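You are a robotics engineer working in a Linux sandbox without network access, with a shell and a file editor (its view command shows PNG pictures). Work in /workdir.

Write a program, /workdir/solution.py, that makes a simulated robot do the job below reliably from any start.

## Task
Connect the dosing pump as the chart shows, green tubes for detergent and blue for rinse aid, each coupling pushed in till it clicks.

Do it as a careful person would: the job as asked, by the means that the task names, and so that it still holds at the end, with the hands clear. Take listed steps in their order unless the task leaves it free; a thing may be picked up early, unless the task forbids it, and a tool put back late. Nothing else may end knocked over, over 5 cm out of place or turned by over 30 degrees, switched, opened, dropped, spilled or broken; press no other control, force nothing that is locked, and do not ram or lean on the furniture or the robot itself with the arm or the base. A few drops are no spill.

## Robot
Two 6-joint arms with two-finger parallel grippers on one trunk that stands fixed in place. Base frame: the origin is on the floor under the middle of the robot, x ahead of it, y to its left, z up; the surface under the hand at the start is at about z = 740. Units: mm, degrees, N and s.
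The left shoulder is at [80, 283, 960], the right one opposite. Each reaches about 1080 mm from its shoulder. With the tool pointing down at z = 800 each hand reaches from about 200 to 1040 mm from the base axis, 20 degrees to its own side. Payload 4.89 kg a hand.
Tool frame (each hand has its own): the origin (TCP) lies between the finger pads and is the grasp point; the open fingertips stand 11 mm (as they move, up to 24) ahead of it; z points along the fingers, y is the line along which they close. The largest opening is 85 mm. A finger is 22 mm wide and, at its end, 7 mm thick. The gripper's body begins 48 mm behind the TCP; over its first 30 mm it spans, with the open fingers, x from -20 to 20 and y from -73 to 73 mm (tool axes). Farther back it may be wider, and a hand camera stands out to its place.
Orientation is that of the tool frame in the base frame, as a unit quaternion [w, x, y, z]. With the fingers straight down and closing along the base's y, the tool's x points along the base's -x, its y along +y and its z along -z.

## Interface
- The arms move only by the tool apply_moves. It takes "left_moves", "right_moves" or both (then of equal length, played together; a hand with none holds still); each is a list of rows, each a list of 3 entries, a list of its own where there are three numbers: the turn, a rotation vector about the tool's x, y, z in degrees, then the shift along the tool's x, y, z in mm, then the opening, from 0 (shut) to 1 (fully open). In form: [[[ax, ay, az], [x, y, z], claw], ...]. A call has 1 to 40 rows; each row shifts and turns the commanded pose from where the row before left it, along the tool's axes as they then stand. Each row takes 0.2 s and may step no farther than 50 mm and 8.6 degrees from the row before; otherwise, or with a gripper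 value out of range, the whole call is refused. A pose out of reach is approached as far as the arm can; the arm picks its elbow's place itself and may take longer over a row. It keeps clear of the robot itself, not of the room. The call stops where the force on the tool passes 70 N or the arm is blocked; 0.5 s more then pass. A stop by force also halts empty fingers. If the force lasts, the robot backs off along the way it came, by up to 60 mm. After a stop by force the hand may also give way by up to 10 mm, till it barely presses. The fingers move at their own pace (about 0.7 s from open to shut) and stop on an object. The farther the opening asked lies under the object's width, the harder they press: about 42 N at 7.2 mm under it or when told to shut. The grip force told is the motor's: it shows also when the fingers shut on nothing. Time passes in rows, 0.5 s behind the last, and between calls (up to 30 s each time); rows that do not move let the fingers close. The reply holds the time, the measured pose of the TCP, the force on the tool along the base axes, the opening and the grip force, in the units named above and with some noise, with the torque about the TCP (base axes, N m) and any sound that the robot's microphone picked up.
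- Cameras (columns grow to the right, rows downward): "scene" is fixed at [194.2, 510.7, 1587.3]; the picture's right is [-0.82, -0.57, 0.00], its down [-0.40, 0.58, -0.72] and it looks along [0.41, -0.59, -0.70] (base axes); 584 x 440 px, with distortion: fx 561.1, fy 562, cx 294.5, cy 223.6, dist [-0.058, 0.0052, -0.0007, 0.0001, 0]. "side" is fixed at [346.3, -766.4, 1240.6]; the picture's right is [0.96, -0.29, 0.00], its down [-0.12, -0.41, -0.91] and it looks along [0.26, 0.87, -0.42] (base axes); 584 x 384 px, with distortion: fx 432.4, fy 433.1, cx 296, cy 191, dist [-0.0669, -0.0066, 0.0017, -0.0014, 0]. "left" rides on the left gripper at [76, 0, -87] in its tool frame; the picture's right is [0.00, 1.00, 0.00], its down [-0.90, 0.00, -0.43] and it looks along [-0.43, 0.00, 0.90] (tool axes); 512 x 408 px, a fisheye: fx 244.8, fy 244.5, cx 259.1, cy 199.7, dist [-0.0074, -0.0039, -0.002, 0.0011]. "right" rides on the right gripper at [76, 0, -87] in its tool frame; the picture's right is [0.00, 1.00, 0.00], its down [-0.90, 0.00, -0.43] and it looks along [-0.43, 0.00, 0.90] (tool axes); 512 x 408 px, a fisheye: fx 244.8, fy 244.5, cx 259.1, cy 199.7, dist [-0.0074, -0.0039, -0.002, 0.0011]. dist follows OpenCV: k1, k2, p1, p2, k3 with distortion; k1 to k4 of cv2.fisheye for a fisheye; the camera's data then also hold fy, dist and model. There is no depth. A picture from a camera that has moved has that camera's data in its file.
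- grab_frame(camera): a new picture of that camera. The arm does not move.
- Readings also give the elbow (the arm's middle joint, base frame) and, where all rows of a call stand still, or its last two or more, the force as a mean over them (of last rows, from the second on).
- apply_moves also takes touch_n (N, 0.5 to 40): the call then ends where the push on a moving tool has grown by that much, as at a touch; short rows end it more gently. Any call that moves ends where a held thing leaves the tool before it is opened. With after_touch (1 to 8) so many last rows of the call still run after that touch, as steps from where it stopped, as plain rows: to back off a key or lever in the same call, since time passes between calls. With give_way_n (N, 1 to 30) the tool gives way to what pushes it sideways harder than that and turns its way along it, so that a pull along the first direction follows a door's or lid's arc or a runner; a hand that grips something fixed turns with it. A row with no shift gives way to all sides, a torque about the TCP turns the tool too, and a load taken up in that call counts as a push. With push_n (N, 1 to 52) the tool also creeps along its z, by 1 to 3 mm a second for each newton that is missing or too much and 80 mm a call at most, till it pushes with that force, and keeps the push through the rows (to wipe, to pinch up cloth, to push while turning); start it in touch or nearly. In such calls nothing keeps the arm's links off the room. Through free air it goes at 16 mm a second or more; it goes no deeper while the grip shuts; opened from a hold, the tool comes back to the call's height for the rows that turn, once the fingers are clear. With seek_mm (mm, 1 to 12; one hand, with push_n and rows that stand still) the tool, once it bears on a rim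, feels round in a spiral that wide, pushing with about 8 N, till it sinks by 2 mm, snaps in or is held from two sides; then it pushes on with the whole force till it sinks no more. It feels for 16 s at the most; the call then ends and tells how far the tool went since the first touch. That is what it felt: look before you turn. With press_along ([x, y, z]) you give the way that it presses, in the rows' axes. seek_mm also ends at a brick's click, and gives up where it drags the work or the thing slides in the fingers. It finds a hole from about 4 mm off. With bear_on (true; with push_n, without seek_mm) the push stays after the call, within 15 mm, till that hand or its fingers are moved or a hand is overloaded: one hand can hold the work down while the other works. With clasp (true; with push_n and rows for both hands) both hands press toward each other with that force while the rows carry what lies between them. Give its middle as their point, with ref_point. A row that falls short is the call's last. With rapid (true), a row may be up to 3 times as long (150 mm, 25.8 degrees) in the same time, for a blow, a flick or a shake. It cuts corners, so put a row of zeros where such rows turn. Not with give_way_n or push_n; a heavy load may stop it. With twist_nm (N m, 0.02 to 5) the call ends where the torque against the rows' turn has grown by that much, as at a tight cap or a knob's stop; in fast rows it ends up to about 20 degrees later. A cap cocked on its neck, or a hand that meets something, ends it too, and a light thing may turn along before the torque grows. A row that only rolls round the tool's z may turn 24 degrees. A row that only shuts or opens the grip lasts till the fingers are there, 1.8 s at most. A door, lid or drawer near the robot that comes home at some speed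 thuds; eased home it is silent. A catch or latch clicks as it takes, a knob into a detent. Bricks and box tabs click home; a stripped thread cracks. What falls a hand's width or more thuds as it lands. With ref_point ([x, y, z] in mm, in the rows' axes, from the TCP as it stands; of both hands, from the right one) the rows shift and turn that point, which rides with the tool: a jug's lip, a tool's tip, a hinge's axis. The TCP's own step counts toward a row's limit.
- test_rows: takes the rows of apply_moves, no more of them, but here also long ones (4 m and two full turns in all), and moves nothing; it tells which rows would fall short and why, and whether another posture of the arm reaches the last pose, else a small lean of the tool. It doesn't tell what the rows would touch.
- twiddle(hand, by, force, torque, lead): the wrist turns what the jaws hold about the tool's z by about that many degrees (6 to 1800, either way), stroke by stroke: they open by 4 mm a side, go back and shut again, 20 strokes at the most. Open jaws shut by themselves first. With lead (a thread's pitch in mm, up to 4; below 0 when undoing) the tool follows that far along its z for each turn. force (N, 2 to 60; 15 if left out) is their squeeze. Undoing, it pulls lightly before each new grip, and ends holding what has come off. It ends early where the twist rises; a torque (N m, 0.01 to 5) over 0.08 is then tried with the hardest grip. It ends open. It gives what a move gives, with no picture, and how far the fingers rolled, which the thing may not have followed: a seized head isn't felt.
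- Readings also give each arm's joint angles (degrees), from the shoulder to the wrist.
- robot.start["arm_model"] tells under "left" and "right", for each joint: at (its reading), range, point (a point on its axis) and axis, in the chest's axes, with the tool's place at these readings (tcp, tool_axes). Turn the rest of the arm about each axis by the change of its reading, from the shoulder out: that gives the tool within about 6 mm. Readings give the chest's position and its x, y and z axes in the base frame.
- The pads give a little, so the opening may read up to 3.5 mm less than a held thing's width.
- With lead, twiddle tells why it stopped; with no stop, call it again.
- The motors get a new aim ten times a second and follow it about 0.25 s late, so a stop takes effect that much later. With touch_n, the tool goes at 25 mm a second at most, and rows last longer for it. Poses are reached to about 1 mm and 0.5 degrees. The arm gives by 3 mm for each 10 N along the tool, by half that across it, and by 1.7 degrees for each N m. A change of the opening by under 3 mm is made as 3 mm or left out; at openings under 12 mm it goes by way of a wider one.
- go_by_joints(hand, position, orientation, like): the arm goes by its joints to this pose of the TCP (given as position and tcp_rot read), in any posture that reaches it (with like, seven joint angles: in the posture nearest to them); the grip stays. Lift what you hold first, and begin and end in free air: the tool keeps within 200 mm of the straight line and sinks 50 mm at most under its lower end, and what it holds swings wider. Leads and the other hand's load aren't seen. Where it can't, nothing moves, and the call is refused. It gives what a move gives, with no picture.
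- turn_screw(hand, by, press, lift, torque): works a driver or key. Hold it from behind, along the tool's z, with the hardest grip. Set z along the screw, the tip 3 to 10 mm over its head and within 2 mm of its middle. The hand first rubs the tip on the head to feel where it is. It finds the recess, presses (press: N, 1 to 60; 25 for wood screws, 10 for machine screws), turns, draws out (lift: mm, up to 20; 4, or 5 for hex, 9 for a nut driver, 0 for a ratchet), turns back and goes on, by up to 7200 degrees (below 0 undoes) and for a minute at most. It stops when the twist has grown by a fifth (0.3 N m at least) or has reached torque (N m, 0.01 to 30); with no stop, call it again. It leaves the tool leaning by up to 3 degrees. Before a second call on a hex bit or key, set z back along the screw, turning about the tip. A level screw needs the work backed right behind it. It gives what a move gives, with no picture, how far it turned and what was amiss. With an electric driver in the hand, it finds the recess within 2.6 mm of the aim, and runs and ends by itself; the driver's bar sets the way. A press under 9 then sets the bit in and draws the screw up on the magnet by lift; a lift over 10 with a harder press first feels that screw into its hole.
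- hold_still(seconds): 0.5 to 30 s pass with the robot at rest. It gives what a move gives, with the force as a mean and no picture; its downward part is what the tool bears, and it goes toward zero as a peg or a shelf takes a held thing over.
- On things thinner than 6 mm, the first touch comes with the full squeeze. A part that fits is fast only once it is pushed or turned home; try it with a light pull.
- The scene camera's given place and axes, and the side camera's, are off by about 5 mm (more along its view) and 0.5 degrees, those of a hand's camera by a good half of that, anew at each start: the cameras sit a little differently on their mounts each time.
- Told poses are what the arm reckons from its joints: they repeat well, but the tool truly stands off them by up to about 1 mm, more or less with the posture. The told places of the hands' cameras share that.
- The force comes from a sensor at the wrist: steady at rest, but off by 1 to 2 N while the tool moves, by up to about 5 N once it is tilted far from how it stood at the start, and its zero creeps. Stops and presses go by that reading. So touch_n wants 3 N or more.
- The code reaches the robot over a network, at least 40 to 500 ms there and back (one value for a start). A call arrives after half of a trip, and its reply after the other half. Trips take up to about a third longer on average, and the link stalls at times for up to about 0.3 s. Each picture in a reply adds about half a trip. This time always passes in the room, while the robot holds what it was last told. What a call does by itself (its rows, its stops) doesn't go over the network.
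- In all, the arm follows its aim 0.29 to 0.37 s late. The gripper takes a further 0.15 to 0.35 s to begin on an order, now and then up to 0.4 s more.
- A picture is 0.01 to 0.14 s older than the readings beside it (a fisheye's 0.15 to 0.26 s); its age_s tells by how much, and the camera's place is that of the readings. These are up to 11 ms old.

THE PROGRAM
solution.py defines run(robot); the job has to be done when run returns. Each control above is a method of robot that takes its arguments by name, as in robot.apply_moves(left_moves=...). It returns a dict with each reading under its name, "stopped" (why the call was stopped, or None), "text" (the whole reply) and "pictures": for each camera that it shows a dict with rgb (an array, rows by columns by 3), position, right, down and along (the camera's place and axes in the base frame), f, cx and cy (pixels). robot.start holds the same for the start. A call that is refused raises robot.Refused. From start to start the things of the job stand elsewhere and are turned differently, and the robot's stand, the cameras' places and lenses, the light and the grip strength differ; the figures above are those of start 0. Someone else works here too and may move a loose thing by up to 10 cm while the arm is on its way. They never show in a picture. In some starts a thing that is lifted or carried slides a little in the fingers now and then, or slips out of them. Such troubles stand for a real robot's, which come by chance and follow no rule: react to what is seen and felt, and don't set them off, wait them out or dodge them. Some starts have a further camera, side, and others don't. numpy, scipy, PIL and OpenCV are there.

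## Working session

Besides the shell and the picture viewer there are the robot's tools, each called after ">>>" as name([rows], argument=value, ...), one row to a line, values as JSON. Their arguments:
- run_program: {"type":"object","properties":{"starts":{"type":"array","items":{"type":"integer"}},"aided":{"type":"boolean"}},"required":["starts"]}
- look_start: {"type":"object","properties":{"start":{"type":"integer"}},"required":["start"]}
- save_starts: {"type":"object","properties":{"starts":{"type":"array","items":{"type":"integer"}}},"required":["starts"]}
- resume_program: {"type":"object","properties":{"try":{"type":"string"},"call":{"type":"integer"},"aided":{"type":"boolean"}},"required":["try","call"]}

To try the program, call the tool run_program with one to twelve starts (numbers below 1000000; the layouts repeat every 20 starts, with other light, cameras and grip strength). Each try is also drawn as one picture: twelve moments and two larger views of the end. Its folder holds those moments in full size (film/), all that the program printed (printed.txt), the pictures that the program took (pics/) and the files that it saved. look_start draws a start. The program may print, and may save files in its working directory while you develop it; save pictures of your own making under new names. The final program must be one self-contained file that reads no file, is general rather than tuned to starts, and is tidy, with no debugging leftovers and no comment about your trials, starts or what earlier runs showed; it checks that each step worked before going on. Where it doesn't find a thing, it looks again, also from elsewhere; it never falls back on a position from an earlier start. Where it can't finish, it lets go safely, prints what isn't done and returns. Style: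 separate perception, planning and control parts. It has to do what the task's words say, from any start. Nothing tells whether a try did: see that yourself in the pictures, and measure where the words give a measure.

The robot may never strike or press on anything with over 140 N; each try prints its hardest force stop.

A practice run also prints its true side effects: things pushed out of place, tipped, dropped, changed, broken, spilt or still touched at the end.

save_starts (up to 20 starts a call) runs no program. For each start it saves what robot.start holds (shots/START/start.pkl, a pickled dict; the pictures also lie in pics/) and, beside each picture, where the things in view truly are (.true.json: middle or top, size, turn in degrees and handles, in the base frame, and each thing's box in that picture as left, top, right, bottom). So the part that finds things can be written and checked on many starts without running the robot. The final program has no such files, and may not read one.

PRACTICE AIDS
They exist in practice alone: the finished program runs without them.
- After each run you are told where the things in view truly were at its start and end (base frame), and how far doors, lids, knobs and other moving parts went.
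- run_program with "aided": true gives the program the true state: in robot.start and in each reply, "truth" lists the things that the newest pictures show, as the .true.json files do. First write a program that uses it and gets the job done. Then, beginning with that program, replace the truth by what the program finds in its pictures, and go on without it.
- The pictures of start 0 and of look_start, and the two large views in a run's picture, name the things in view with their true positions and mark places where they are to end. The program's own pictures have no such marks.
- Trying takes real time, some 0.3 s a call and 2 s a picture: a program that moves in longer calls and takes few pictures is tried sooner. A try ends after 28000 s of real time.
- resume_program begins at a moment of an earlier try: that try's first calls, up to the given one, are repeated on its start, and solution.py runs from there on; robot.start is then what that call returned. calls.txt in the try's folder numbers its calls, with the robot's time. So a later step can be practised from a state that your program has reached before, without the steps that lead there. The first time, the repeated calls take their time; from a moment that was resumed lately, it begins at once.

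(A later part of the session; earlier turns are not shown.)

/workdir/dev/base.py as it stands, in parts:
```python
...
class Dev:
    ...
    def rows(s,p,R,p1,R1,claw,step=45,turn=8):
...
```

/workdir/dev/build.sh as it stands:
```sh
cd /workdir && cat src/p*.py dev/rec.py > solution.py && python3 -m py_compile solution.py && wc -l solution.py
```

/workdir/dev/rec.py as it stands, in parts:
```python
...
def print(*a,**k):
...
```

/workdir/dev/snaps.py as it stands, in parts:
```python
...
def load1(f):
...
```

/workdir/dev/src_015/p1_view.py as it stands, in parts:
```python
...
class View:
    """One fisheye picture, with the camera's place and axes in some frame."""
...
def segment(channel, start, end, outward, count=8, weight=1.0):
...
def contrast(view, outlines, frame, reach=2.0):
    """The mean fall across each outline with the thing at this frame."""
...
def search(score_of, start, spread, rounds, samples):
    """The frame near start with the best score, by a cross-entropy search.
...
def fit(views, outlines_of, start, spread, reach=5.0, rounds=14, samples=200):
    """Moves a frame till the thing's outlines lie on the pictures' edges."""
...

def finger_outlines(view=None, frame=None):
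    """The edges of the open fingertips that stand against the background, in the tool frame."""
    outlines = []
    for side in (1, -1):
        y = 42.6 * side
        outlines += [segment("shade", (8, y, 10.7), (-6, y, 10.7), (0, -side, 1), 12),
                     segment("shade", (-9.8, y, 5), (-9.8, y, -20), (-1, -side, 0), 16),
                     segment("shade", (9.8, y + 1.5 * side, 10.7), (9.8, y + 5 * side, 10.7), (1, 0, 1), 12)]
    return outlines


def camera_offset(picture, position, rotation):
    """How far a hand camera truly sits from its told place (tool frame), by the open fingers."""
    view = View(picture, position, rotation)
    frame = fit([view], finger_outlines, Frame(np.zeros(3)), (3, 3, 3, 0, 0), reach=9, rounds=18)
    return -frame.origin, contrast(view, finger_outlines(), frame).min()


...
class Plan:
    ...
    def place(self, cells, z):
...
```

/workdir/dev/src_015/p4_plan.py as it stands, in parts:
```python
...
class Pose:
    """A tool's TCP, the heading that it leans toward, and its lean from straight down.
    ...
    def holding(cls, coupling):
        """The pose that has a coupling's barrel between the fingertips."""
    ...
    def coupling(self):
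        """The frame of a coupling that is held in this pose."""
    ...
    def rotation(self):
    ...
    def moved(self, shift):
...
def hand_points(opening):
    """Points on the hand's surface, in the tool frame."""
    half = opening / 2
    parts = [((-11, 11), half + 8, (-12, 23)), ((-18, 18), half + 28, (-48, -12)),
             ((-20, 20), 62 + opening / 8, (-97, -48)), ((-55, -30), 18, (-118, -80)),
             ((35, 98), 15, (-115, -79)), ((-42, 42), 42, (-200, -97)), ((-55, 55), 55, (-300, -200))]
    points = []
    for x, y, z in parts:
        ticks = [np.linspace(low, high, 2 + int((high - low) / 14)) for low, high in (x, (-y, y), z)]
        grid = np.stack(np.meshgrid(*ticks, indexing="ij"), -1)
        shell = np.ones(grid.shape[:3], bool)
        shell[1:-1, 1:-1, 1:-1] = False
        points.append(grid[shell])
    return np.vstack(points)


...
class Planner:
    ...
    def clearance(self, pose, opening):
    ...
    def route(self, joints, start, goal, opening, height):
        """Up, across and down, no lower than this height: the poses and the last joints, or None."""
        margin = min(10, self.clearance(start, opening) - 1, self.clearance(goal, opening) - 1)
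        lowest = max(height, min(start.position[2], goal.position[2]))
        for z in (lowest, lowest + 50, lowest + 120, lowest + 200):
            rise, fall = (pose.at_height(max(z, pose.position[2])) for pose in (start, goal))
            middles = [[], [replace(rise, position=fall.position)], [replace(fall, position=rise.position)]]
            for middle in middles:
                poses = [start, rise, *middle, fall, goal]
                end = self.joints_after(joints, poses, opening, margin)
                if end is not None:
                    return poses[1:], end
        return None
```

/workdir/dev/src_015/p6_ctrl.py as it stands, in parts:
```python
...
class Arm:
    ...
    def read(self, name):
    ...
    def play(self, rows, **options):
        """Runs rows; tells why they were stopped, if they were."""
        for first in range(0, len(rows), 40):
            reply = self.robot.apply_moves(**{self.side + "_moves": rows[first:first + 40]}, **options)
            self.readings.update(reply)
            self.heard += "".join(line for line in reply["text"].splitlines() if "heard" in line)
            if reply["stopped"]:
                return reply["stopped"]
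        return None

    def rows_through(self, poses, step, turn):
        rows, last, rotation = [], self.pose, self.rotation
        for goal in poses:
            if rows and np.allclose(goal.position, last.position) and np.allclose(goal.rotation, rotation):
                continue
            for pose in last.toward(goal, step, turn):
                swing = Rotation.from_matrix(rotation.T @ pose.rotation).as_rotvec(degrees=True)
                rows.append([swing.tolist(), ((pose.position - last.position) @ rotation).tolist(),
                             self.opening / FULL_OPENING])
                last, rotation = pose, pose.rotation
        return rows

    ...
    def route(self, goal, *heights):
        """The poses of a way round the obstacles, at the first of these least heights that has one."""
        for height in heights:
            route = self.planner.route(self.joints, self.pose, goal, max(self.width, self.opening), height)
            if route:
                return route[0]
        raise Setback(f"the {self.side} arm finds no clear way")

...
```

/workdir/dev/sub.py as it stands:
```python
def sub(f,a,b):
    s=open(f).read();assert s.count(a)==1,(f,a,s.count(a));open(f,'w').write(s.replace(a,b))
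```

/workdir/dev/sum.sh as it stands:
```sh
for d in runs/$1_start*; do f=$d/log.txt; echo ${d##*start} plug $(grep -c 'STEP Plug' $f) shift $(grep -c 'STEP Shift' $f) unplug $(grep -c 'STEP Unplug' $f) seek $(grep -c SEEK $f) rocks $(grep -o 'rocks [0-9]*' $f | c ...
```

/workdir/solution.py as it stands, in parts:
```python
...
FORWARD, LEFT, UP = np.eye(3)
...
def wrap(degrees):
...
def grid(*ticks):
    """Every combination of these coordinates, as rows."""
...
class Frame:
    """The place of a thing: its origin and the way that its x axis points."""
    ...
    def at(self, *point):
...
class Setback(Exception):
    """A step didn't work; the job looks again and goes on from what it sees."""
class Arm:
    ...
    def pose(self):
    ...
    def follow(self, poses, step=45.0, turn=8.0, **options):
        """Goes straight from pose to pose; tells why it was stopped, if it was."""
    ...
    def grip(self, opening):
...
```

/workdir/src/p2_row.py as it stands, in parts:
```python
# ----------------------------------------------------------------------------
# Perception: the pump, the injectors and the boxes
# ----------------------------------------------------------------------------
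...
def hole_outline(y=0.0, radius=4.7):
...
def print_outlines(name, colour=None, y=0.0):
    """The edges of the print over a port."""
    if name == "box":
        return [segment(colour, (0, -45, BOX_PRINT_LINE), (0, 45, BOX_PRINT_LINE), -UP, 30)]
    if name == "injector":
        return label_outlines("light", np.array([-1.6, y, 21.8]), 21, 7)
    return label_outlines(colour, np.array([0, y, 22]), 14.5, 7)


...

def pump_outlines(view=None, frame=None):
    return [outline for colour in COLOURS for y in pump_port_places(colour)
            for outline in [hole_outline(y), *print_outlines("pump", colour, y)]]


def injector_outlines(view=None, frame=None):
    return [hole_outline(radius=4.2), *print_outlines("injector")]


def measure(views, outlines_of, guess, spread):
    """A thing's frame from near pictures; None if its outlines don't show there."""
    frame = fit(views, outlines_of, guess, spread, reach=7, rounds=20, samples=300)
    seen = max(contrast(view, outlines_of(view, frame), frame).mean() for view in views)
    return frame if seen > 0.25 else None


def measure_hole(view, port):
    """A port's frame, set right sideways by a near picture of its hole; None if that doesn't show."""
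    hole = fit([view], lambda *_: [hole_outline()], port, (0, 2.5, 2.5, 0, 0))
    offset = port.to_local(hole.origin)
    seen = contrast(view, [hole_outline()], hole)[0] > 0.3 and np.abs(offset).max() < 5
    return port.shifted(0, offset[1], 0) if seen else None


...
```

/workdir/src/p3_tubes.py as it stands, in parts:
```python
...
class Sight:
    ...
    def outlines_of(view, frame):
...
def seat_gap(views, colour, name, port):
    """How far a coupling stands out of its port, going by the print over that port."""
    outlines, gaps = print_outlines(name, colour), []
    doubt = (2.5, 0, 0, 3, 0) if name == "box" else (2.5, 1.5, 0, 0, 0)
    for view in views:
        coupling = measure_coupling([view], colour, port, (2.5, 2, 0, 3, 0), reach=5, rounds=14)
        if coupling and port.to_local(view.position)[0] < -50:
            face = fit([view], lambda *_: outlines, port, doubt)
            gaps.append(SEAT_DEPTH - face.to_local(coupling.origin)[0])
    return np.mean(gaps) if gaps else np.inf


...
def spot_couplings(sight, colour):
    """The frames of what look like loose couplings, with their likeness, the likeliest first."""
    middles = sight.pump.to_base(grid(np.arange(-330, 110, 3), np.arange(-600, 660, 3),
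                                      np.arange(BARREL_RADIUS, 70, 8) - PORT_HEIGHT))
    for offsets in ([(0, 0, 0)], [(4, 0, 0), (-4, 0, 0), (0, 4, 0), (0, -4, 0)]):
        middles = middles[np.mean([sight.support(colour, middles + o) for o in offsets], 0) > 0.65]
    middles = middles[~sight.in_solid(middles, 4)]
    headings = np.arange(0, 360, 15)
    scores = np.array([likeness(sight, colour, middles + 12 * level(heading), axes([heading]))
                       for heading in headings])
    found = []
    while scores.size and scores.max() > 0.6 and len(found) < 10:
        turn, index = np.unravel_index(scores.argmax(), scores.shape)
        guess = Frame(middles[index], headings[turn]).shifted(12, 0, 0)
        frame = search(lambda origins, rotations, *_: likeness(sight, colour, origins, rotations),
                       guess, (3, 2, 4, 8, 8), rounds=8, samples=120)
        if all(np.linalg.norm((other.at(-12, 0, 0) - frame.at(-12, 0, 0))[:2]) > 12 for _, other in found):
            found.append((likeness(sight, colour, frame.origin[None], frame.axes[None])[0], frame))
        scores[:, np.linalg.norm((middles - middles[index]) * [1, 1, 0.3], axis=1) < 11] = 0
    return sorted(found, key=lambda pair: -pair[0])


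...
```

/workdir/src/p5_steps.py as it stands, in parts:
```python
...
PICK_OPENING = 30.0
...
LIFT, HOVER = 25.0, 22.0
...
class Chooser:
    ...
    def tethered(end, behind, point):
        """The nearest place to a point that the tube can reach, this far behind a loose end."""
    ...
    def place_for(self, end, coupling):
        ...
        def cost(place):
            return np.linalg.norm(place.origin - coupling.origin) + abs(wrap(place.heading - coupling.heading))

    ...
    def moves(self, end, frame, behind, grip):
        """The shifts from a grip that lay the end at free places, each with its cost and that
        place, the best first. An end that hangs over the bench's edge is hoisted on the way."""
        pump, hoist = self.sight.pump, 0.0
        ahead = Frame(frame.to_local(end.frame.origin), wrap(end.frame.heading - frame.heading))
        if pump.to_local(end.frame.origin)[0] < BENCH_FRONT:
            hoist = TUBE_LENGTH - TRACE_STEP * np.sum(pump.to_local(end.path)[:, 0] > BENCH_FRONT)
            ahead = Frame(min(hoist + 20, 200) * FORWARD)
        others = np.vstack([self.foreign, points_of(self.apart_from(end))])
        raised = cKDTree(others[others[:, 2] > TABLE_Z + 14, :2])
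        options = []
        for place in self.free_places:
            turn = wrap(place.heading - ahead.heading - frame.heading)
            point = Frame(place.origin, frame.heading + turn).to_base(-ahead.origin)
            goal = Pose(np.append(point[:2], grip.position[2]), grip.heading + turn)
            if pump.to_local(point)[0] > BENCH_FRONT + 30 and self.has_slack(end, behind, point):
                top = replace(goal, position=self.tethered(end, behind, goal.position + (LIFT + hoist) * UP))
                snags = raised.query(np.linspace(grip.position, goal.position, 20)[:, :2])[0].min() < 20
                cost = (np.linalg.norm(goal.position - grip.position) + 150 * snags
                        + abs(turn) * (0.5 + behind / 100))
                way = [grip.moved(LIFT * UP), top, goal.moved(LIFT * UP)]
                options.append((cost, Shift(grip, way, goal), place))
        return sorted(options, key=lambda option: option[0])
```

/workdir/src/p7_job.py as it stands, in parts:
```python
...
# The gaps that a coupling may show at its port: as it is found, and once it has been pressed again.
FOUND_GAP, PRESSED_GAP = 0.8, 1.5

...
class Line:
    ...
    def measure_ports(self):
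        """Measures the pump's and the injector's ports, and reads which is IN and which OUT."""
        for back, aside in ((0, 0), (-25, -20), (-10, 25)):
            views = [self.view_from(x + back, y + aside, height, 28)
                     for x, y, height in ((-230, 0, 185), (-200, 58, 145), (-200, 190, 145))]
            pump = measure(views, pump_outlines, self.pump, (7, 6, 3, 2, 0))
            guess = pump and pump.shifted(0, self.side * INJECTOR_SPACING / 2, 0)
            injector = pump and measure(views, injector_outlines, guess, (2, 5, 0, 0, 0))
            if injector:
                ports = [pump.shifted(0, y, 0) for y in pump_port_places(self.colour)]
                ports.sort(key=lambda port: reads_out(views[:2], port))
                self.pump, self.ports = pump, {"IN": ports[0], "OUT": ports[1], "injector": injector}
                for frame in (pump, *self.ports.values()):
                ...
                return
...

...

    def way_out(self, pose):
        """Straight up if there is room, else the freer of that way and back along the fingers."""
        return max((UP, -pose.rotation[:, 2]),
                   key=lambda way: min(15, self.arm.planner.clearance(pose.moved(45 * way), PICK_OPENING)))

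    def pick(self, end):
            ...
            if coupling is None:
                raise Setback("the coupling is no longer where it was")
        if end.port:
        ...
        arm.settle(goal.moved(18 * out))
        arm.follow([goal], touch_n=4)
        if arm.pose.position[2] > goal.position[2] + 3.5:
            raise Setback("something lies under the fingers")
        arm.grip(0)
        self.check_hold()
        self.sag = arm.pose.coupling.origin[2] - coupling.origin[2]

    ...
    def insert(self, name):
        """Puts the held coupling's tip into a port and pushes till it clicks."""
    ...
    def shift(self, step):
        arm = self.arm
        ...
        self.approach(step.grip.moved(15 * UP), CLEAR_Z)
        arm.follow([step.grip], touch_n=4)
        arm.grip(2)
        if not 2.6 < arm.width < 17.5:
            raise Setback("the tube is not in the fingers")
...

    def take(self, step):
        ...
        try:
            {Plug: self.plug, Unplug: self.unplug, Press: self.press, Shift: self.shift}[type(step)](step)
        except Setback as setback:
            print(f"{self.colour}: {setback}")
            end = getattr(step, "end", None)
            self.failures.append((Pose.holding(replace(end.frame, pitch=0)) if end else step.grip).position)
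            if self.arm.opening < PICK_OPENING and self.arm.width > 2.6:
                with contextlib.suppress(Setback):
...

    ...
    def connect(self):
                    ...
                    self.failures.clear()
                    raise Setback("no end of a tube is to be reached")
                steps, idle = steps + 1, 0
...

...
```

```bash
cd /workdir; for r in runs/021_*; do echo "== ${r#runs/}"; grep -E "DROP|MOVED|gaps|STEP (Press|Unplug)|: (the|some|no |there)" $r/log.txt | grep -v "pressed home" | sed -E 's/: stopped.*//;s/^\[([0-9]+)\] +/\1:/;s/STEP //;s/injector/inj/g;s/(green|blue): //;s/the (coupling|tube) is not in the fingers/EMPTY/;s/the coupling is no longer where it was/GONE/;s/the (left|right) arm was stopped/STOP/;s/no end of a tube is to be reached/NOEND/;s/ +/ /g;s/\. / /g;s/\.\]/]/' | tr '\n' ';' | cut -c1-1100; echo; done; grep -B2 -A3 "passed\|70 N\|blocked" runs/021_start59/moves.txt | cut -c1-260 | head -12
```

```text
== 021_start53
13:DROP [ 635 -292 891];13:MOVED box [-39 -9 0];13:EMPTY;30:Unplug ;35:MOVED coupling [14 -8 0];57:gaps IN -0.2 OUT -0.2 box 0.0 inj -0.3;65:MOVED coupling [-21 19 0];66:GONE;72:MOVED coupling [-15 15 0];74:DROP [583 6 812];74:EMPTY;89:MOVED box [-48 12 0];91:the left arm finds no clear way;91:DROP [505 340 958];110:NOEND;113:NOEND;117:STOP;120:Unplug ;132:NOEND;138:Unplug ;150:NOEND;156:Unplug ;168:NOEND;174:Unplug ;186:NOEND;189:NOEND;196:Unplug ;201:gaps IN 0.1 OUT -0.1 box 0.1 inj -0.2;

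== 021_start58
12:DROP [ 539 -189 991];12:EMPTY;17:DROP [ 547 -167 959];17:EMPTY;20:MOVED coupling [-22 38 0];22:GONE;28:MOVED box [-62 -26 0];28:DROP [ 522 -408 858];28:EMPTY;39:EMPTY;72:gaps IN -0.0 OUT -0.2 box 0.2 inj -0.1;83:MOVED box [-49 -9 0];87:the box's port was not seen;116:gaps IN -0.1 OUT -0.2 box 0.2 inj -0.3;119:gaps IN 0.1 OUT -0.2 box 0.3 inj 0.3;

== 021_start59
13:MOVED box [-6 31 0];13:DROP [ 667 -361 845];13:EMPTY;18:DROP [ 671 -232 1058];18:EMPTY;24:DROP [ 673 -391 844];24:EMPTY;30:MOVED coupling [51 22 0];31:GONE;50:STOP;53:STOP;71:MOVED coupling [-40 21 0];77:gaps IN 0.0 OUT -0.2 box 0.8 inj 0.4;77:Press ;82:gaps IN -0.0 OUT -0.1 box 0.0 inj -0.3;93:MOVED box [-42 33 0];95:the box was not found;98:MOVED coupling [38 26 0];99:the left arm finds no clear way;118:STOP;121:STOP;151:STOP;154:EMPTY;157:STOP;166:gaps IN 1.0 OUT -0.4 box 1.0 inj 0.4;166:Press ;171:gaps IN -0.5 OUT -0.2 box 1.1 inj 0.2;171:Press ;176:gaps IN -0.1 OUT -0.2 box 0.0 inj 0.4;179:gaps IN 0.1 OUT -0.0 box 0.1 inj 0.2;

== 021_start60
13:MOVED box [-30 15 0];13:DROP [ 557 -306 821];13:EMPTY;19:DROP [ 587 -314 821];19:EMPTY;25:DROP [ 587 -314 821];25:EMPTY;36:MOVED coupling [45 49 0];37:GONE;61:MOVED coupling [ 1 21 0];73:gaps IN -0.2 OUT -0.1 box 0.2 inj -0.4;81:MOVED coupling [-11 -64 0];83:EMPTY;94:MOVED box [47 45 0];94:STOP;122:gaps IN 0.0 OUT -0.1 box 0.1 inj -0.5;125:gaps IN 0.1 OUT 0.3 box 0.5 inj -0.4;

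== 021_start63
13:MOVED box [ -3 -39 0];20:MOVED coupling [ 9 29 0];38:gaps IN 0.2 OUT -0.1 box 0.2 inj -0.3;46:MOVED coupling [-68 -8 0];49:MOVED box [-13 16 0];51:the box was not found;68:MOVED coupling [ 2 58 0];70:GONE;73:STOP;88:gaps IN 0.2 OUT -0.0 box 0.5 inj 0.2;91:gaps IN -0.2 OUT 0.0 box 0.2 inj -0.3;

== 021_start65
13:MOVED box [-8 24 0];34:DROP [661 -18 844];34:EMPTY;43:gaps IN 0.0 OUT 0.5 box 0.5 inj -0.3;54:MOVED box [-42 7 0];54:DROP [646 374 845];54:EMPTY;74:STOP;79:DROP [ 656 161 1168];79:EMPTY;94:gaps IN 0.3 OUT -0.3 box -0.3 inj 0.0;97:gaps IN 0.1 OUT 0.1 box 0.4 inj -0.1;

== 021_start66
10:MOVED coupling [ 5 -11 0];13:MOVED box [-39 -1 0];17:the box's port was not seen;17:DROP [ 631 -330 867];28:MOVED coupling [ 61 -31 0];29:GONE;53:gaps IN 0.2 OUT -0.0 box 0.1 inj -0.5;69:MOVED box [ 8 16 0];71:the box was not found;96:gaps IN -0.3 OUT -0.2 box -0.3 inj -0.2;99:gaps IN 0.2 OUT 0.1 box -0.1 inj -0.6;

== 021_start69
12:DROP [ 396 -213 1078];12:EMPTY;21:MOVED box [14 66 0];21:DROP [ 528 -313 845];21:EMPTY;37:STOP;40:STOP;43:STOP;61:gaps IN -0.1 OUT -0.3 box -0.0 inj 0.2;72:MOVED box [-51 56 0];76:the box was not found;82:DROP [ 457 125 1058];82:EMPTY;93:MOVED coupling [ 3 58 0];94:GONE;100:MOVED coupling [50 21 0];101:GONE;131:gaps IN -0.3 OUT -0.5 box -0.2 inj 0.1;134:gaps IN 0.1 OUT 0.0 box 0.0 inj 0.1;

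[118] t=1560.3 left n=1 {'touch_n': 4} p=[696.9 125.2 770.2] h=-98.8 tilt=0.1 F=[ 0.9 -1.4  3.7] T=[0.09 0.12 0.03] w=30.4 stop=stopped in row 1 (left hand): the force on the tool changed by as much as was asked; the commanded pose now lies on the row's line, 
      err [ 0.5 -0.8  6.2]
[118] t=1561.5 left n=1 {} p=[698.6 124.7 771.4] h=-98.8 tilt=0.1 F=[ 0.  -0.7  1.2] T=[0.09 0.12 0.01] w=10.8 stop=stopped in row 1 (left hand): the force on the tool passed its limit at 97 N (the readings are from after the stop); the commanded pose is now t
[118] t=1564.8 left n=4 {'touch_n': 6.0} p=[662.3 115.5 790.2] h=-87.2 tilt=0.6 F=[ 3.6 -3.8  1.1] T=[ 0.1  -0.03  0.03] w=5.2 stop=stopped in row 4 (left hand): the force on the tool changed by as much as was asked; the commanded pose now lies on the row's li
      err [29.7  6.1  1.2]
[118] t=1566.6 left n=1 {'touch_n': 6.0} p=[663.4 115.4 767.5] h=-86.2 tilt=0.7 F=[ 5.8 -5.8  5.3] T=[ 0.03 -0.02  0.07] w=5.2 stop=None []
```

```bash
cd /workdir; python3 - <<'E'
import re,glob,numpy as np
P=[];S=[]
for r in sorted(glob.glob('runs/01[245]_*')+glob.glob('runs/02[01]_*')):
    L=open(r+'/moves.txt').read().split('\n')
    for i,l in enumerate(L[:-3]):
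        if "{'touch_n': 4}" in l and ' w=2' in l.replace(' w=3',' w=2') and 'err' in L[i+1]:
            w0=float(re.search(r' w=(\S+)',l)[1])
            if w0<25: continue
            ez=float(L[i+1].split('[')[1].rstrip(']').split()[2]);n=L[i+2]
            w=float(re.search(r' w=(\S+)',n)[1]);F=[float(x) for x in re.search(r'F=\[(.*?)\]',n)[1].split()]
            tilt=float(re.search(r'tilt=(\S+)',l)[1])
            if w<25: (S if abs(tilt)<3 else P).append((ez,F[2],w,'stop=stopped' in l,r[5:]+l[:5]))
for name,A in (('pick',P),('shift',S)):
    E=np.array([a[0] for a in A]);Fz=np.array([a[1] for a in A])
    print(name,len(A),'ez',np.percentile(E,[1,50,90,98,100]),'Fz',np.percentile(Fz,[50,90,98,100]),'stopped',sum(a[3] for a in A))
    print([a for a in A if a[0]>1.8 or a[1]>9][:30])
E
```

```text
pick 604 ez [-0.7  0.1  0.5  0.8  1.3] Fz [1.3   2.9   4.294 5.6  ] stopped 40
[]
shift 238 ez [-0.663  0.     0.53   8.282 15.2  ] Fz [1.    3.2   3.826 6.8  ] stopped 21
[(10.5, 1.1, 2.4, True, '012_start28[180]'), (8.1, 3.5, 0.7, True, '012_start28[275]'), (5.6, -0.2, 5.8, True, '012_start29[300]'), (15.0, 1.7, 1.6, True, '020_start52[72] '), (14.9, 3.5, 2.4, True, '020_start52[75] '), (15.2, 0.8, 2.4, True, '021_start58[39] '), (6.2, 1.2, 10.8, True, '021_start59[118]'), (5.3, 0.8, 7.6, True, '021_start59[121]'), (3.6, 0.3, 7.1, True, '021_start59[148]'), (8.8, 6.8, 0.0, True, '021_start59[154]')]
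```

```bash
cd /workdir; python3 - <<'E'
import sys;sys.path.insert(0,'dev')
from sub import sub
f='src/p7_job.py'
sub('src/p2_row.py','[-1.6, y, 21.8]','[-1.8, y, 21.8]')
sub(f,'FOUND_GAP, PRESSED_GAP = 0.8, 1.5','FOUND_GAP, PRESSED_GAP = 0.65, 1.3')
sub(f,'''        arm.follow([goal], touch_n=4)
        if arm.pose.position[2] > goal.position[2] + 3.5:
            raise Setback("something lies under the fingers")
        arm.grip(0)
''','''        self.close_at(goal, 0)
''')
sub(f,'''        arm.follow([step.grip], touch_n=4)
        arm.grip(2)
''','''        self.close_at(step.grip, 2)
''')
sub(f,'''    def way_out(self, pose):''','''    def close_at(self, pose, opening):
        """Feels its way down to a grasping pose and closes the fingers there."""
        self.arm.follow([pose], touch_n=4)
        if self.arm.pose.position[2] > pose.position[2] + 2:
            raise Setback("something lies under the fingers")
        self.arm.grip(opening)

    def way_out(self, pose):''')
E
cat src/p*.py > solution.py; python3 -m py_compile solution.py; python3 -m pyflakes solution.py 2>&1 | head; python3 - <<'E'
import ast,re,collections
s=open('solution.py').read();t=ast.parse(s)
names=collections.Counter(re.findall(r'[A-Za-z_]\w*',re.sub(r'""".*?"""|#[^\n]*','',s,flags=re.S)))
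defs=set()
for n in ast.walk(t):
    if isinstance(n,(ast.FunctionDef,ast.ClassDef)): defs.add(n.name)
    if isinstance(n,ast.Name) and isinstance(n.ctx,ast.Store): defs.add(n.id)
    if isinstance(n,ast.Attribute) and isinstance(n.ctx,ast.Store): defs.add(n.attr)
    if isinstance(n,ast.arg): defs.add(n.arg)
    if isinstance(n,ast.alias): defs.add(n.asname or n.name)
print('once',[d for d in defs if names[d]<2])
for f in ast.walk(t):
    if isinstance(f,ast.FunctionDef):
        loads={n.id for n in ast.walk(f) if isinstance(n,ast.Name) and isinstance(n.ctx,ast.Load)}
        un=[a.arg for a in f.args.args if a.arg not in loads and a.arg not in('self','cls')]+[n.id for n in ast.walk(f) if isinstance(n,ast.Name) and isinstance(n.ctx,ast.Store) and n.id not in loads and n.id!='_']
        if un: print(f.name,un)
print('long',[(i+1,len(l)) for i,l in enumerate(s.split('\n')) if len(l)>105])
E
wc -l solution.py
```

```text
python3.13: No module named pyflakes
once ['run']
finger_outlines ['view', 'frame']
pump_outlines ['view', 'frame']
injector_outlines ['view', 'frame']
long [(257, 109), (635, 107), (944, 108), (1120, 111), (1172, 109), (1244, 107), (1278, 107), (1494, 107), (1654, 106), (1658, 108)]
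1713 solution.py
```

```bash
cd /workdir; python3 - <<'E'
import sys;sys.path.insert(0,'dev')
from sub import sub
f='src/p1_view.py'
sub(f,'''def finger_outlines(view=None, frame=None):''','''def fixed(outlines):
    """Outlines that are the same from every side, in the form that fit takes."""
    return lambda view, frame: outlines


def finger_outlines():''')
sub(f,'''        y = 42.6 * side
''','''        y, tip = 42.6 * side, 10.7
''')
sub(f,'''segment("shade", (8, y, 10.7), (-6, y, 10.7), (0, -side, 1), 12),''','''segment("shade", (8, y, tip), (-6, y, tip), (0, -side, 1), 12),''')
sub(f,'''segment("shade", (9.8, y + 1.5 * side, 10.7), (9.8, y + 5 * side, 10.7), (1, 0, 1), 12)]''','''segment("shade", (9.8, y + 1.5 * side, tip), (9.8, y + 5 * side, tip),
                             (1, 0, 1), 12)]''')
sub(f,'''    view = View(picture, position, rotation)
    frame = fit([view], finger_outlines, Frame(np.zeros(3)), (3, 3, 3, 0, 0), reach=9, rounds=18)
    return -frame.origin, contrast(view, finger_outlines(), frame).min()''','''    view, outlines = View(picture, position, rotation), finger_outlines()
    frame = fit([view], fixed(outlines), Frame(np.zeros(3)), (3, 3, 3, 0, 0), reach=9, rounds=18)
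    return -frame.origin, contrast(view, outlines, frame).min()''')
f='src/p2_row.py'
sub(f,'def pump_outlines(view=None, frame=None):','def pump_outlines():')
sub(f,'def injector_outlines(view=None, frame=None):','def injector_outlines():')
sub(f,'def measure(views, outlines_of, guess, spread):','def measure(views, outlines, guess, spread):')
sub(f,'fit(views, outlines_of, guess, spread, reach=7','fit(views, fixed(outlines), guess, spread, reach=7')
sub(f,'contrast(view, outlines_of(view, frame), frame)','contrast(view, outlines, frame)')
sub(f,'lambda *_: [hole_outline()]','fixed([hole_outline()])')
f='src/p3_tubes.py'
sub(f,'lambda *_: outlines','fixed(outlines)')
sub(f,'''        if all(np.linalg.norm((other.at(-12, 0, 0) - frame.at(-12, 0, 0))[:2]) > 12 for _, other in found):
''','''        middle = frame.at(-12, 0, 0)
        if all(np.linalg.norm((other.at(-12, 0, 0) - middle)[:2]) > 12 for _, other in found):
''')
f='src/p4_plan.py'
sub(f,'''        grid = np.stack(np.meshgrid(*ticks, indexing="ij"), -1)
        shell = np.ones(grid.shape[:3], bool)
        shell[1:-1, 1:-1, 1:-1] = False
        points.append(grid[shell])''','''        shell = np.ones([len(tick) for tick in ticks], bool)
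        shell[1:-1, 1:-1, 1:-1] = False
        points.append(grid(*ticks)[shell.ravel()])''')
sub(f,'''            middles = [[], [replace(rise, position=fall.position)], [replace(fall, position=rise.position)]]
            for middle in middles:''','''            for middle in ([], [replace(rise, position=fall.position)],
                           [replace(fall, position=rise.position)]):''')
f='src/p5_steps.py'
sub(f,'''            return np.linalg.norm(place.origin - coupling.origin) + abs(wrap(place.heading - coupling.heading))''','''            turn = wrap(place.heading - coupling.heading)
            return np.linalg.norm(place.origin - coupling.origin) + abs(turn)''')
sub(f,'''                top = replace(goal, position=self.tethered(end, behind, goal.position + (LIFT + hoist) * UP))
''','''                high = goal.position + (LIFT + hoist) * UP
                top = replace(goal, position=self.tethered(end, behind, high))
''')
f='src/p6_ctrl.py'
sub(f,'''            reply = self.robot.apply_moves(**{self.side + "_moves": rows[first:first + 40]}, **options)
''','''            try:
                reply = self.robot.apply_moves(**{self.side + "_moves": rows[first:first + 40]}, **options)
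            except self.robot.Refused as refusal:
                raise Setback(f"a move of the {self.side} arm was refused: {refusal}") from refusal
'''.replace('''reply = self.robot.apply_moves(**{self.side + "_moves": rows[first:first + 40]}, **options)
            except''','''reply = self.robot.apply_moves(**{self.side + "_moves": rows[first:first + 40]},
                                               **options)
            except'''))
sub(f,'''            if rows and np.allclose(goal.position, last.position) and np.allclose(goal.rotation, rotation):
''','''            there = np.allclose(goal.position, last.position) and np.allclose(goal.rotation, rotation)
            if rows and there:
''')
sub(f,'''        for height in heights:
            route = self.planner.route(self.joints, self.pose, goal, max(self.width, self.opening), height)
''','''        opening = max(self.width, self.opening)
        for height in heights:
            route = self.planner.route(self.joints, self.pose, goal, opening, height)
''')
f='src/p7_job.py'
sub(f,'measure(views, pump_outlines,','measure(views, pump_outlines(),')
sub(f,'measure(views, injector_outlines,','measure(views, injector_outlines(),')
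sub(f,'''        return max((UP, -pose.rotation[:, 2]),
                   key=lambda way: min(15, self.arm.planner.clearance(pose.moved(45 * way), PICK_OPENING)))
''','''        def room(way):
            return min(15, self.arm.planner.clearance(pose.moved(45 * way), PICK_OPENING))

        return max((UP, -pose.rotation[:, 2]), key=room)
''')
sub(f,'''        try:
            {Plug: self.plug, Unplug: self.unplug, Press: self.press, Shift: self.shift}[type(step)](step)
''','''        actions = {Plug: self.plug, Unplug: self.unplug, Press: self.press, Shift: self.shift}
        try:
            actions[type(step)](step)
''')
sub(f,'''            self.failures.append((Pose.holding(replace(end.frame, pitch=0)) if end else step.grip).position)
''','''            grasp = Pose.holding(replace(end.frame, pitch=0)) if end else step.grip
            self.failures.append(grasp.position)
''')
sub(f,'no end of a tube is to be reached','no step that would help is within reach')
E
cat src/p*.py > solution.py; python3 -m py_compile solution.py; awk 'length>105' solution.py; python3 - <<'E'
import sys;sys.path.insert(0,'dev')
import importlib.util,numpy as np,pickle,cv2
def load(p,n):
    s=importlib.util.spec_from_file_location(n,p);m=importlib.util.module_from_spec(s);sys.modules[n]=m;s.loader.exec_module(m);return m
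open('/tmp/old.py','w').write(''.join(open(f).read() for f in sorted(__import__('glob').glob('dev/src_015/p*.py'))))
N,O=load('solution.py','N'),load('/tmp/old.py','O')
print(np.allclose(N.hand_points(30),O.hand_points(30)))
from snaps import load1
x=load1('runs/021_start63/snap002.pkl');print(x['tag'],N.camera_offset(x['pic'],N.CAMERA_PLACE,N.CAMERA_AXES),O.camera_offset(x['pic'],N.CAMERA_PLACE,N.CAMERA_AXES))
E
sed -n '/^# The job/,$p' solution.py | sed -n '/def close_at/,/def bring_tube/p'
```

```text
True
view_from/calibrate/connect (array([ 1.26966792, -3.89958655, -0.14305092]), np.float32(0.46178025)) (array([ 1.26966792, -3.89958655, -0.14305092]), np.float32(0.46178025))
    def close_at(self, pose, opening):
        """Feels its way down to a grasping pose and closes the fingers there."""
        self.arm.follow([pose], touch_n=4)
        if self.arm.pose.position[2] > pose.position[2] + 2:
            raise Setback("something lies under the fingers")
        self.arm.grip(opening)

    def way_out(self, pose):
        """Straight up if there is room, else the freer of that way and back along the fingers."""
        def room(way):
            return min(15, self.arm.planner.clearance(pose.moved(45 * way), PICK_OPENING))

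        return max((UP, -pose.rotation[:, 2]), key=room)

    def pick(self, end):
        """Takes a coupling by its barrel, after two nearer looks."""
        arm, views, coupling = self.arm, [], replace(end.frame, pitch=0)
        arm.opening = PICK_OPENING
        out = self.way_out(Pose.holding(coupling)) if end.port else UP
        near_doubt = (3, 2, 0, 4, 0) if end.port else (3, 2, 3, 4, 4)
        for distance, crossing, spread in ((130, CLEAR_Z, (6, 6, 0, 8, 0)), (35, 0, near_doubt)):
            self.approach(Pose.holding(coupling).moved(distance * out), crossing)
            views.append(arm.look())
            coupling = measure_coupling(views, self.colour, coupling, spread)
            if coupling is None:
                raise Setback("the coupling is no longer where it was")
        if end.port:
            coupling = Frame(coupling.origin, end.frame.heading)
        elif coupling.origin[2] < LYING_Z + 2 and -2.5 < coupling.pitch < 5.5:
            lying = Frame(np.append(coupling.origin[:2], LYING_Z), coupling.heading)
            coupling = measure_coupling(views, self.colour, lying, (3, 2, 0, 3, 0)) or lying
        goal = Pose.holding(coupling)
        if not end.port and arm.planner.clearance(goal, PICK_OPENING) < 1:
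            raise Setback("there is no room for the hand")
        arm.go(goal.moved(18 * out))
        arm.settle(goal.moved(18 * out))
        self.close_at(goal, 0)
        self.check_hold()
        self.sag = arm.pose.coupling.origin[2] - coupling.origin[2]

    def bring_tube(self, name, curl):
```

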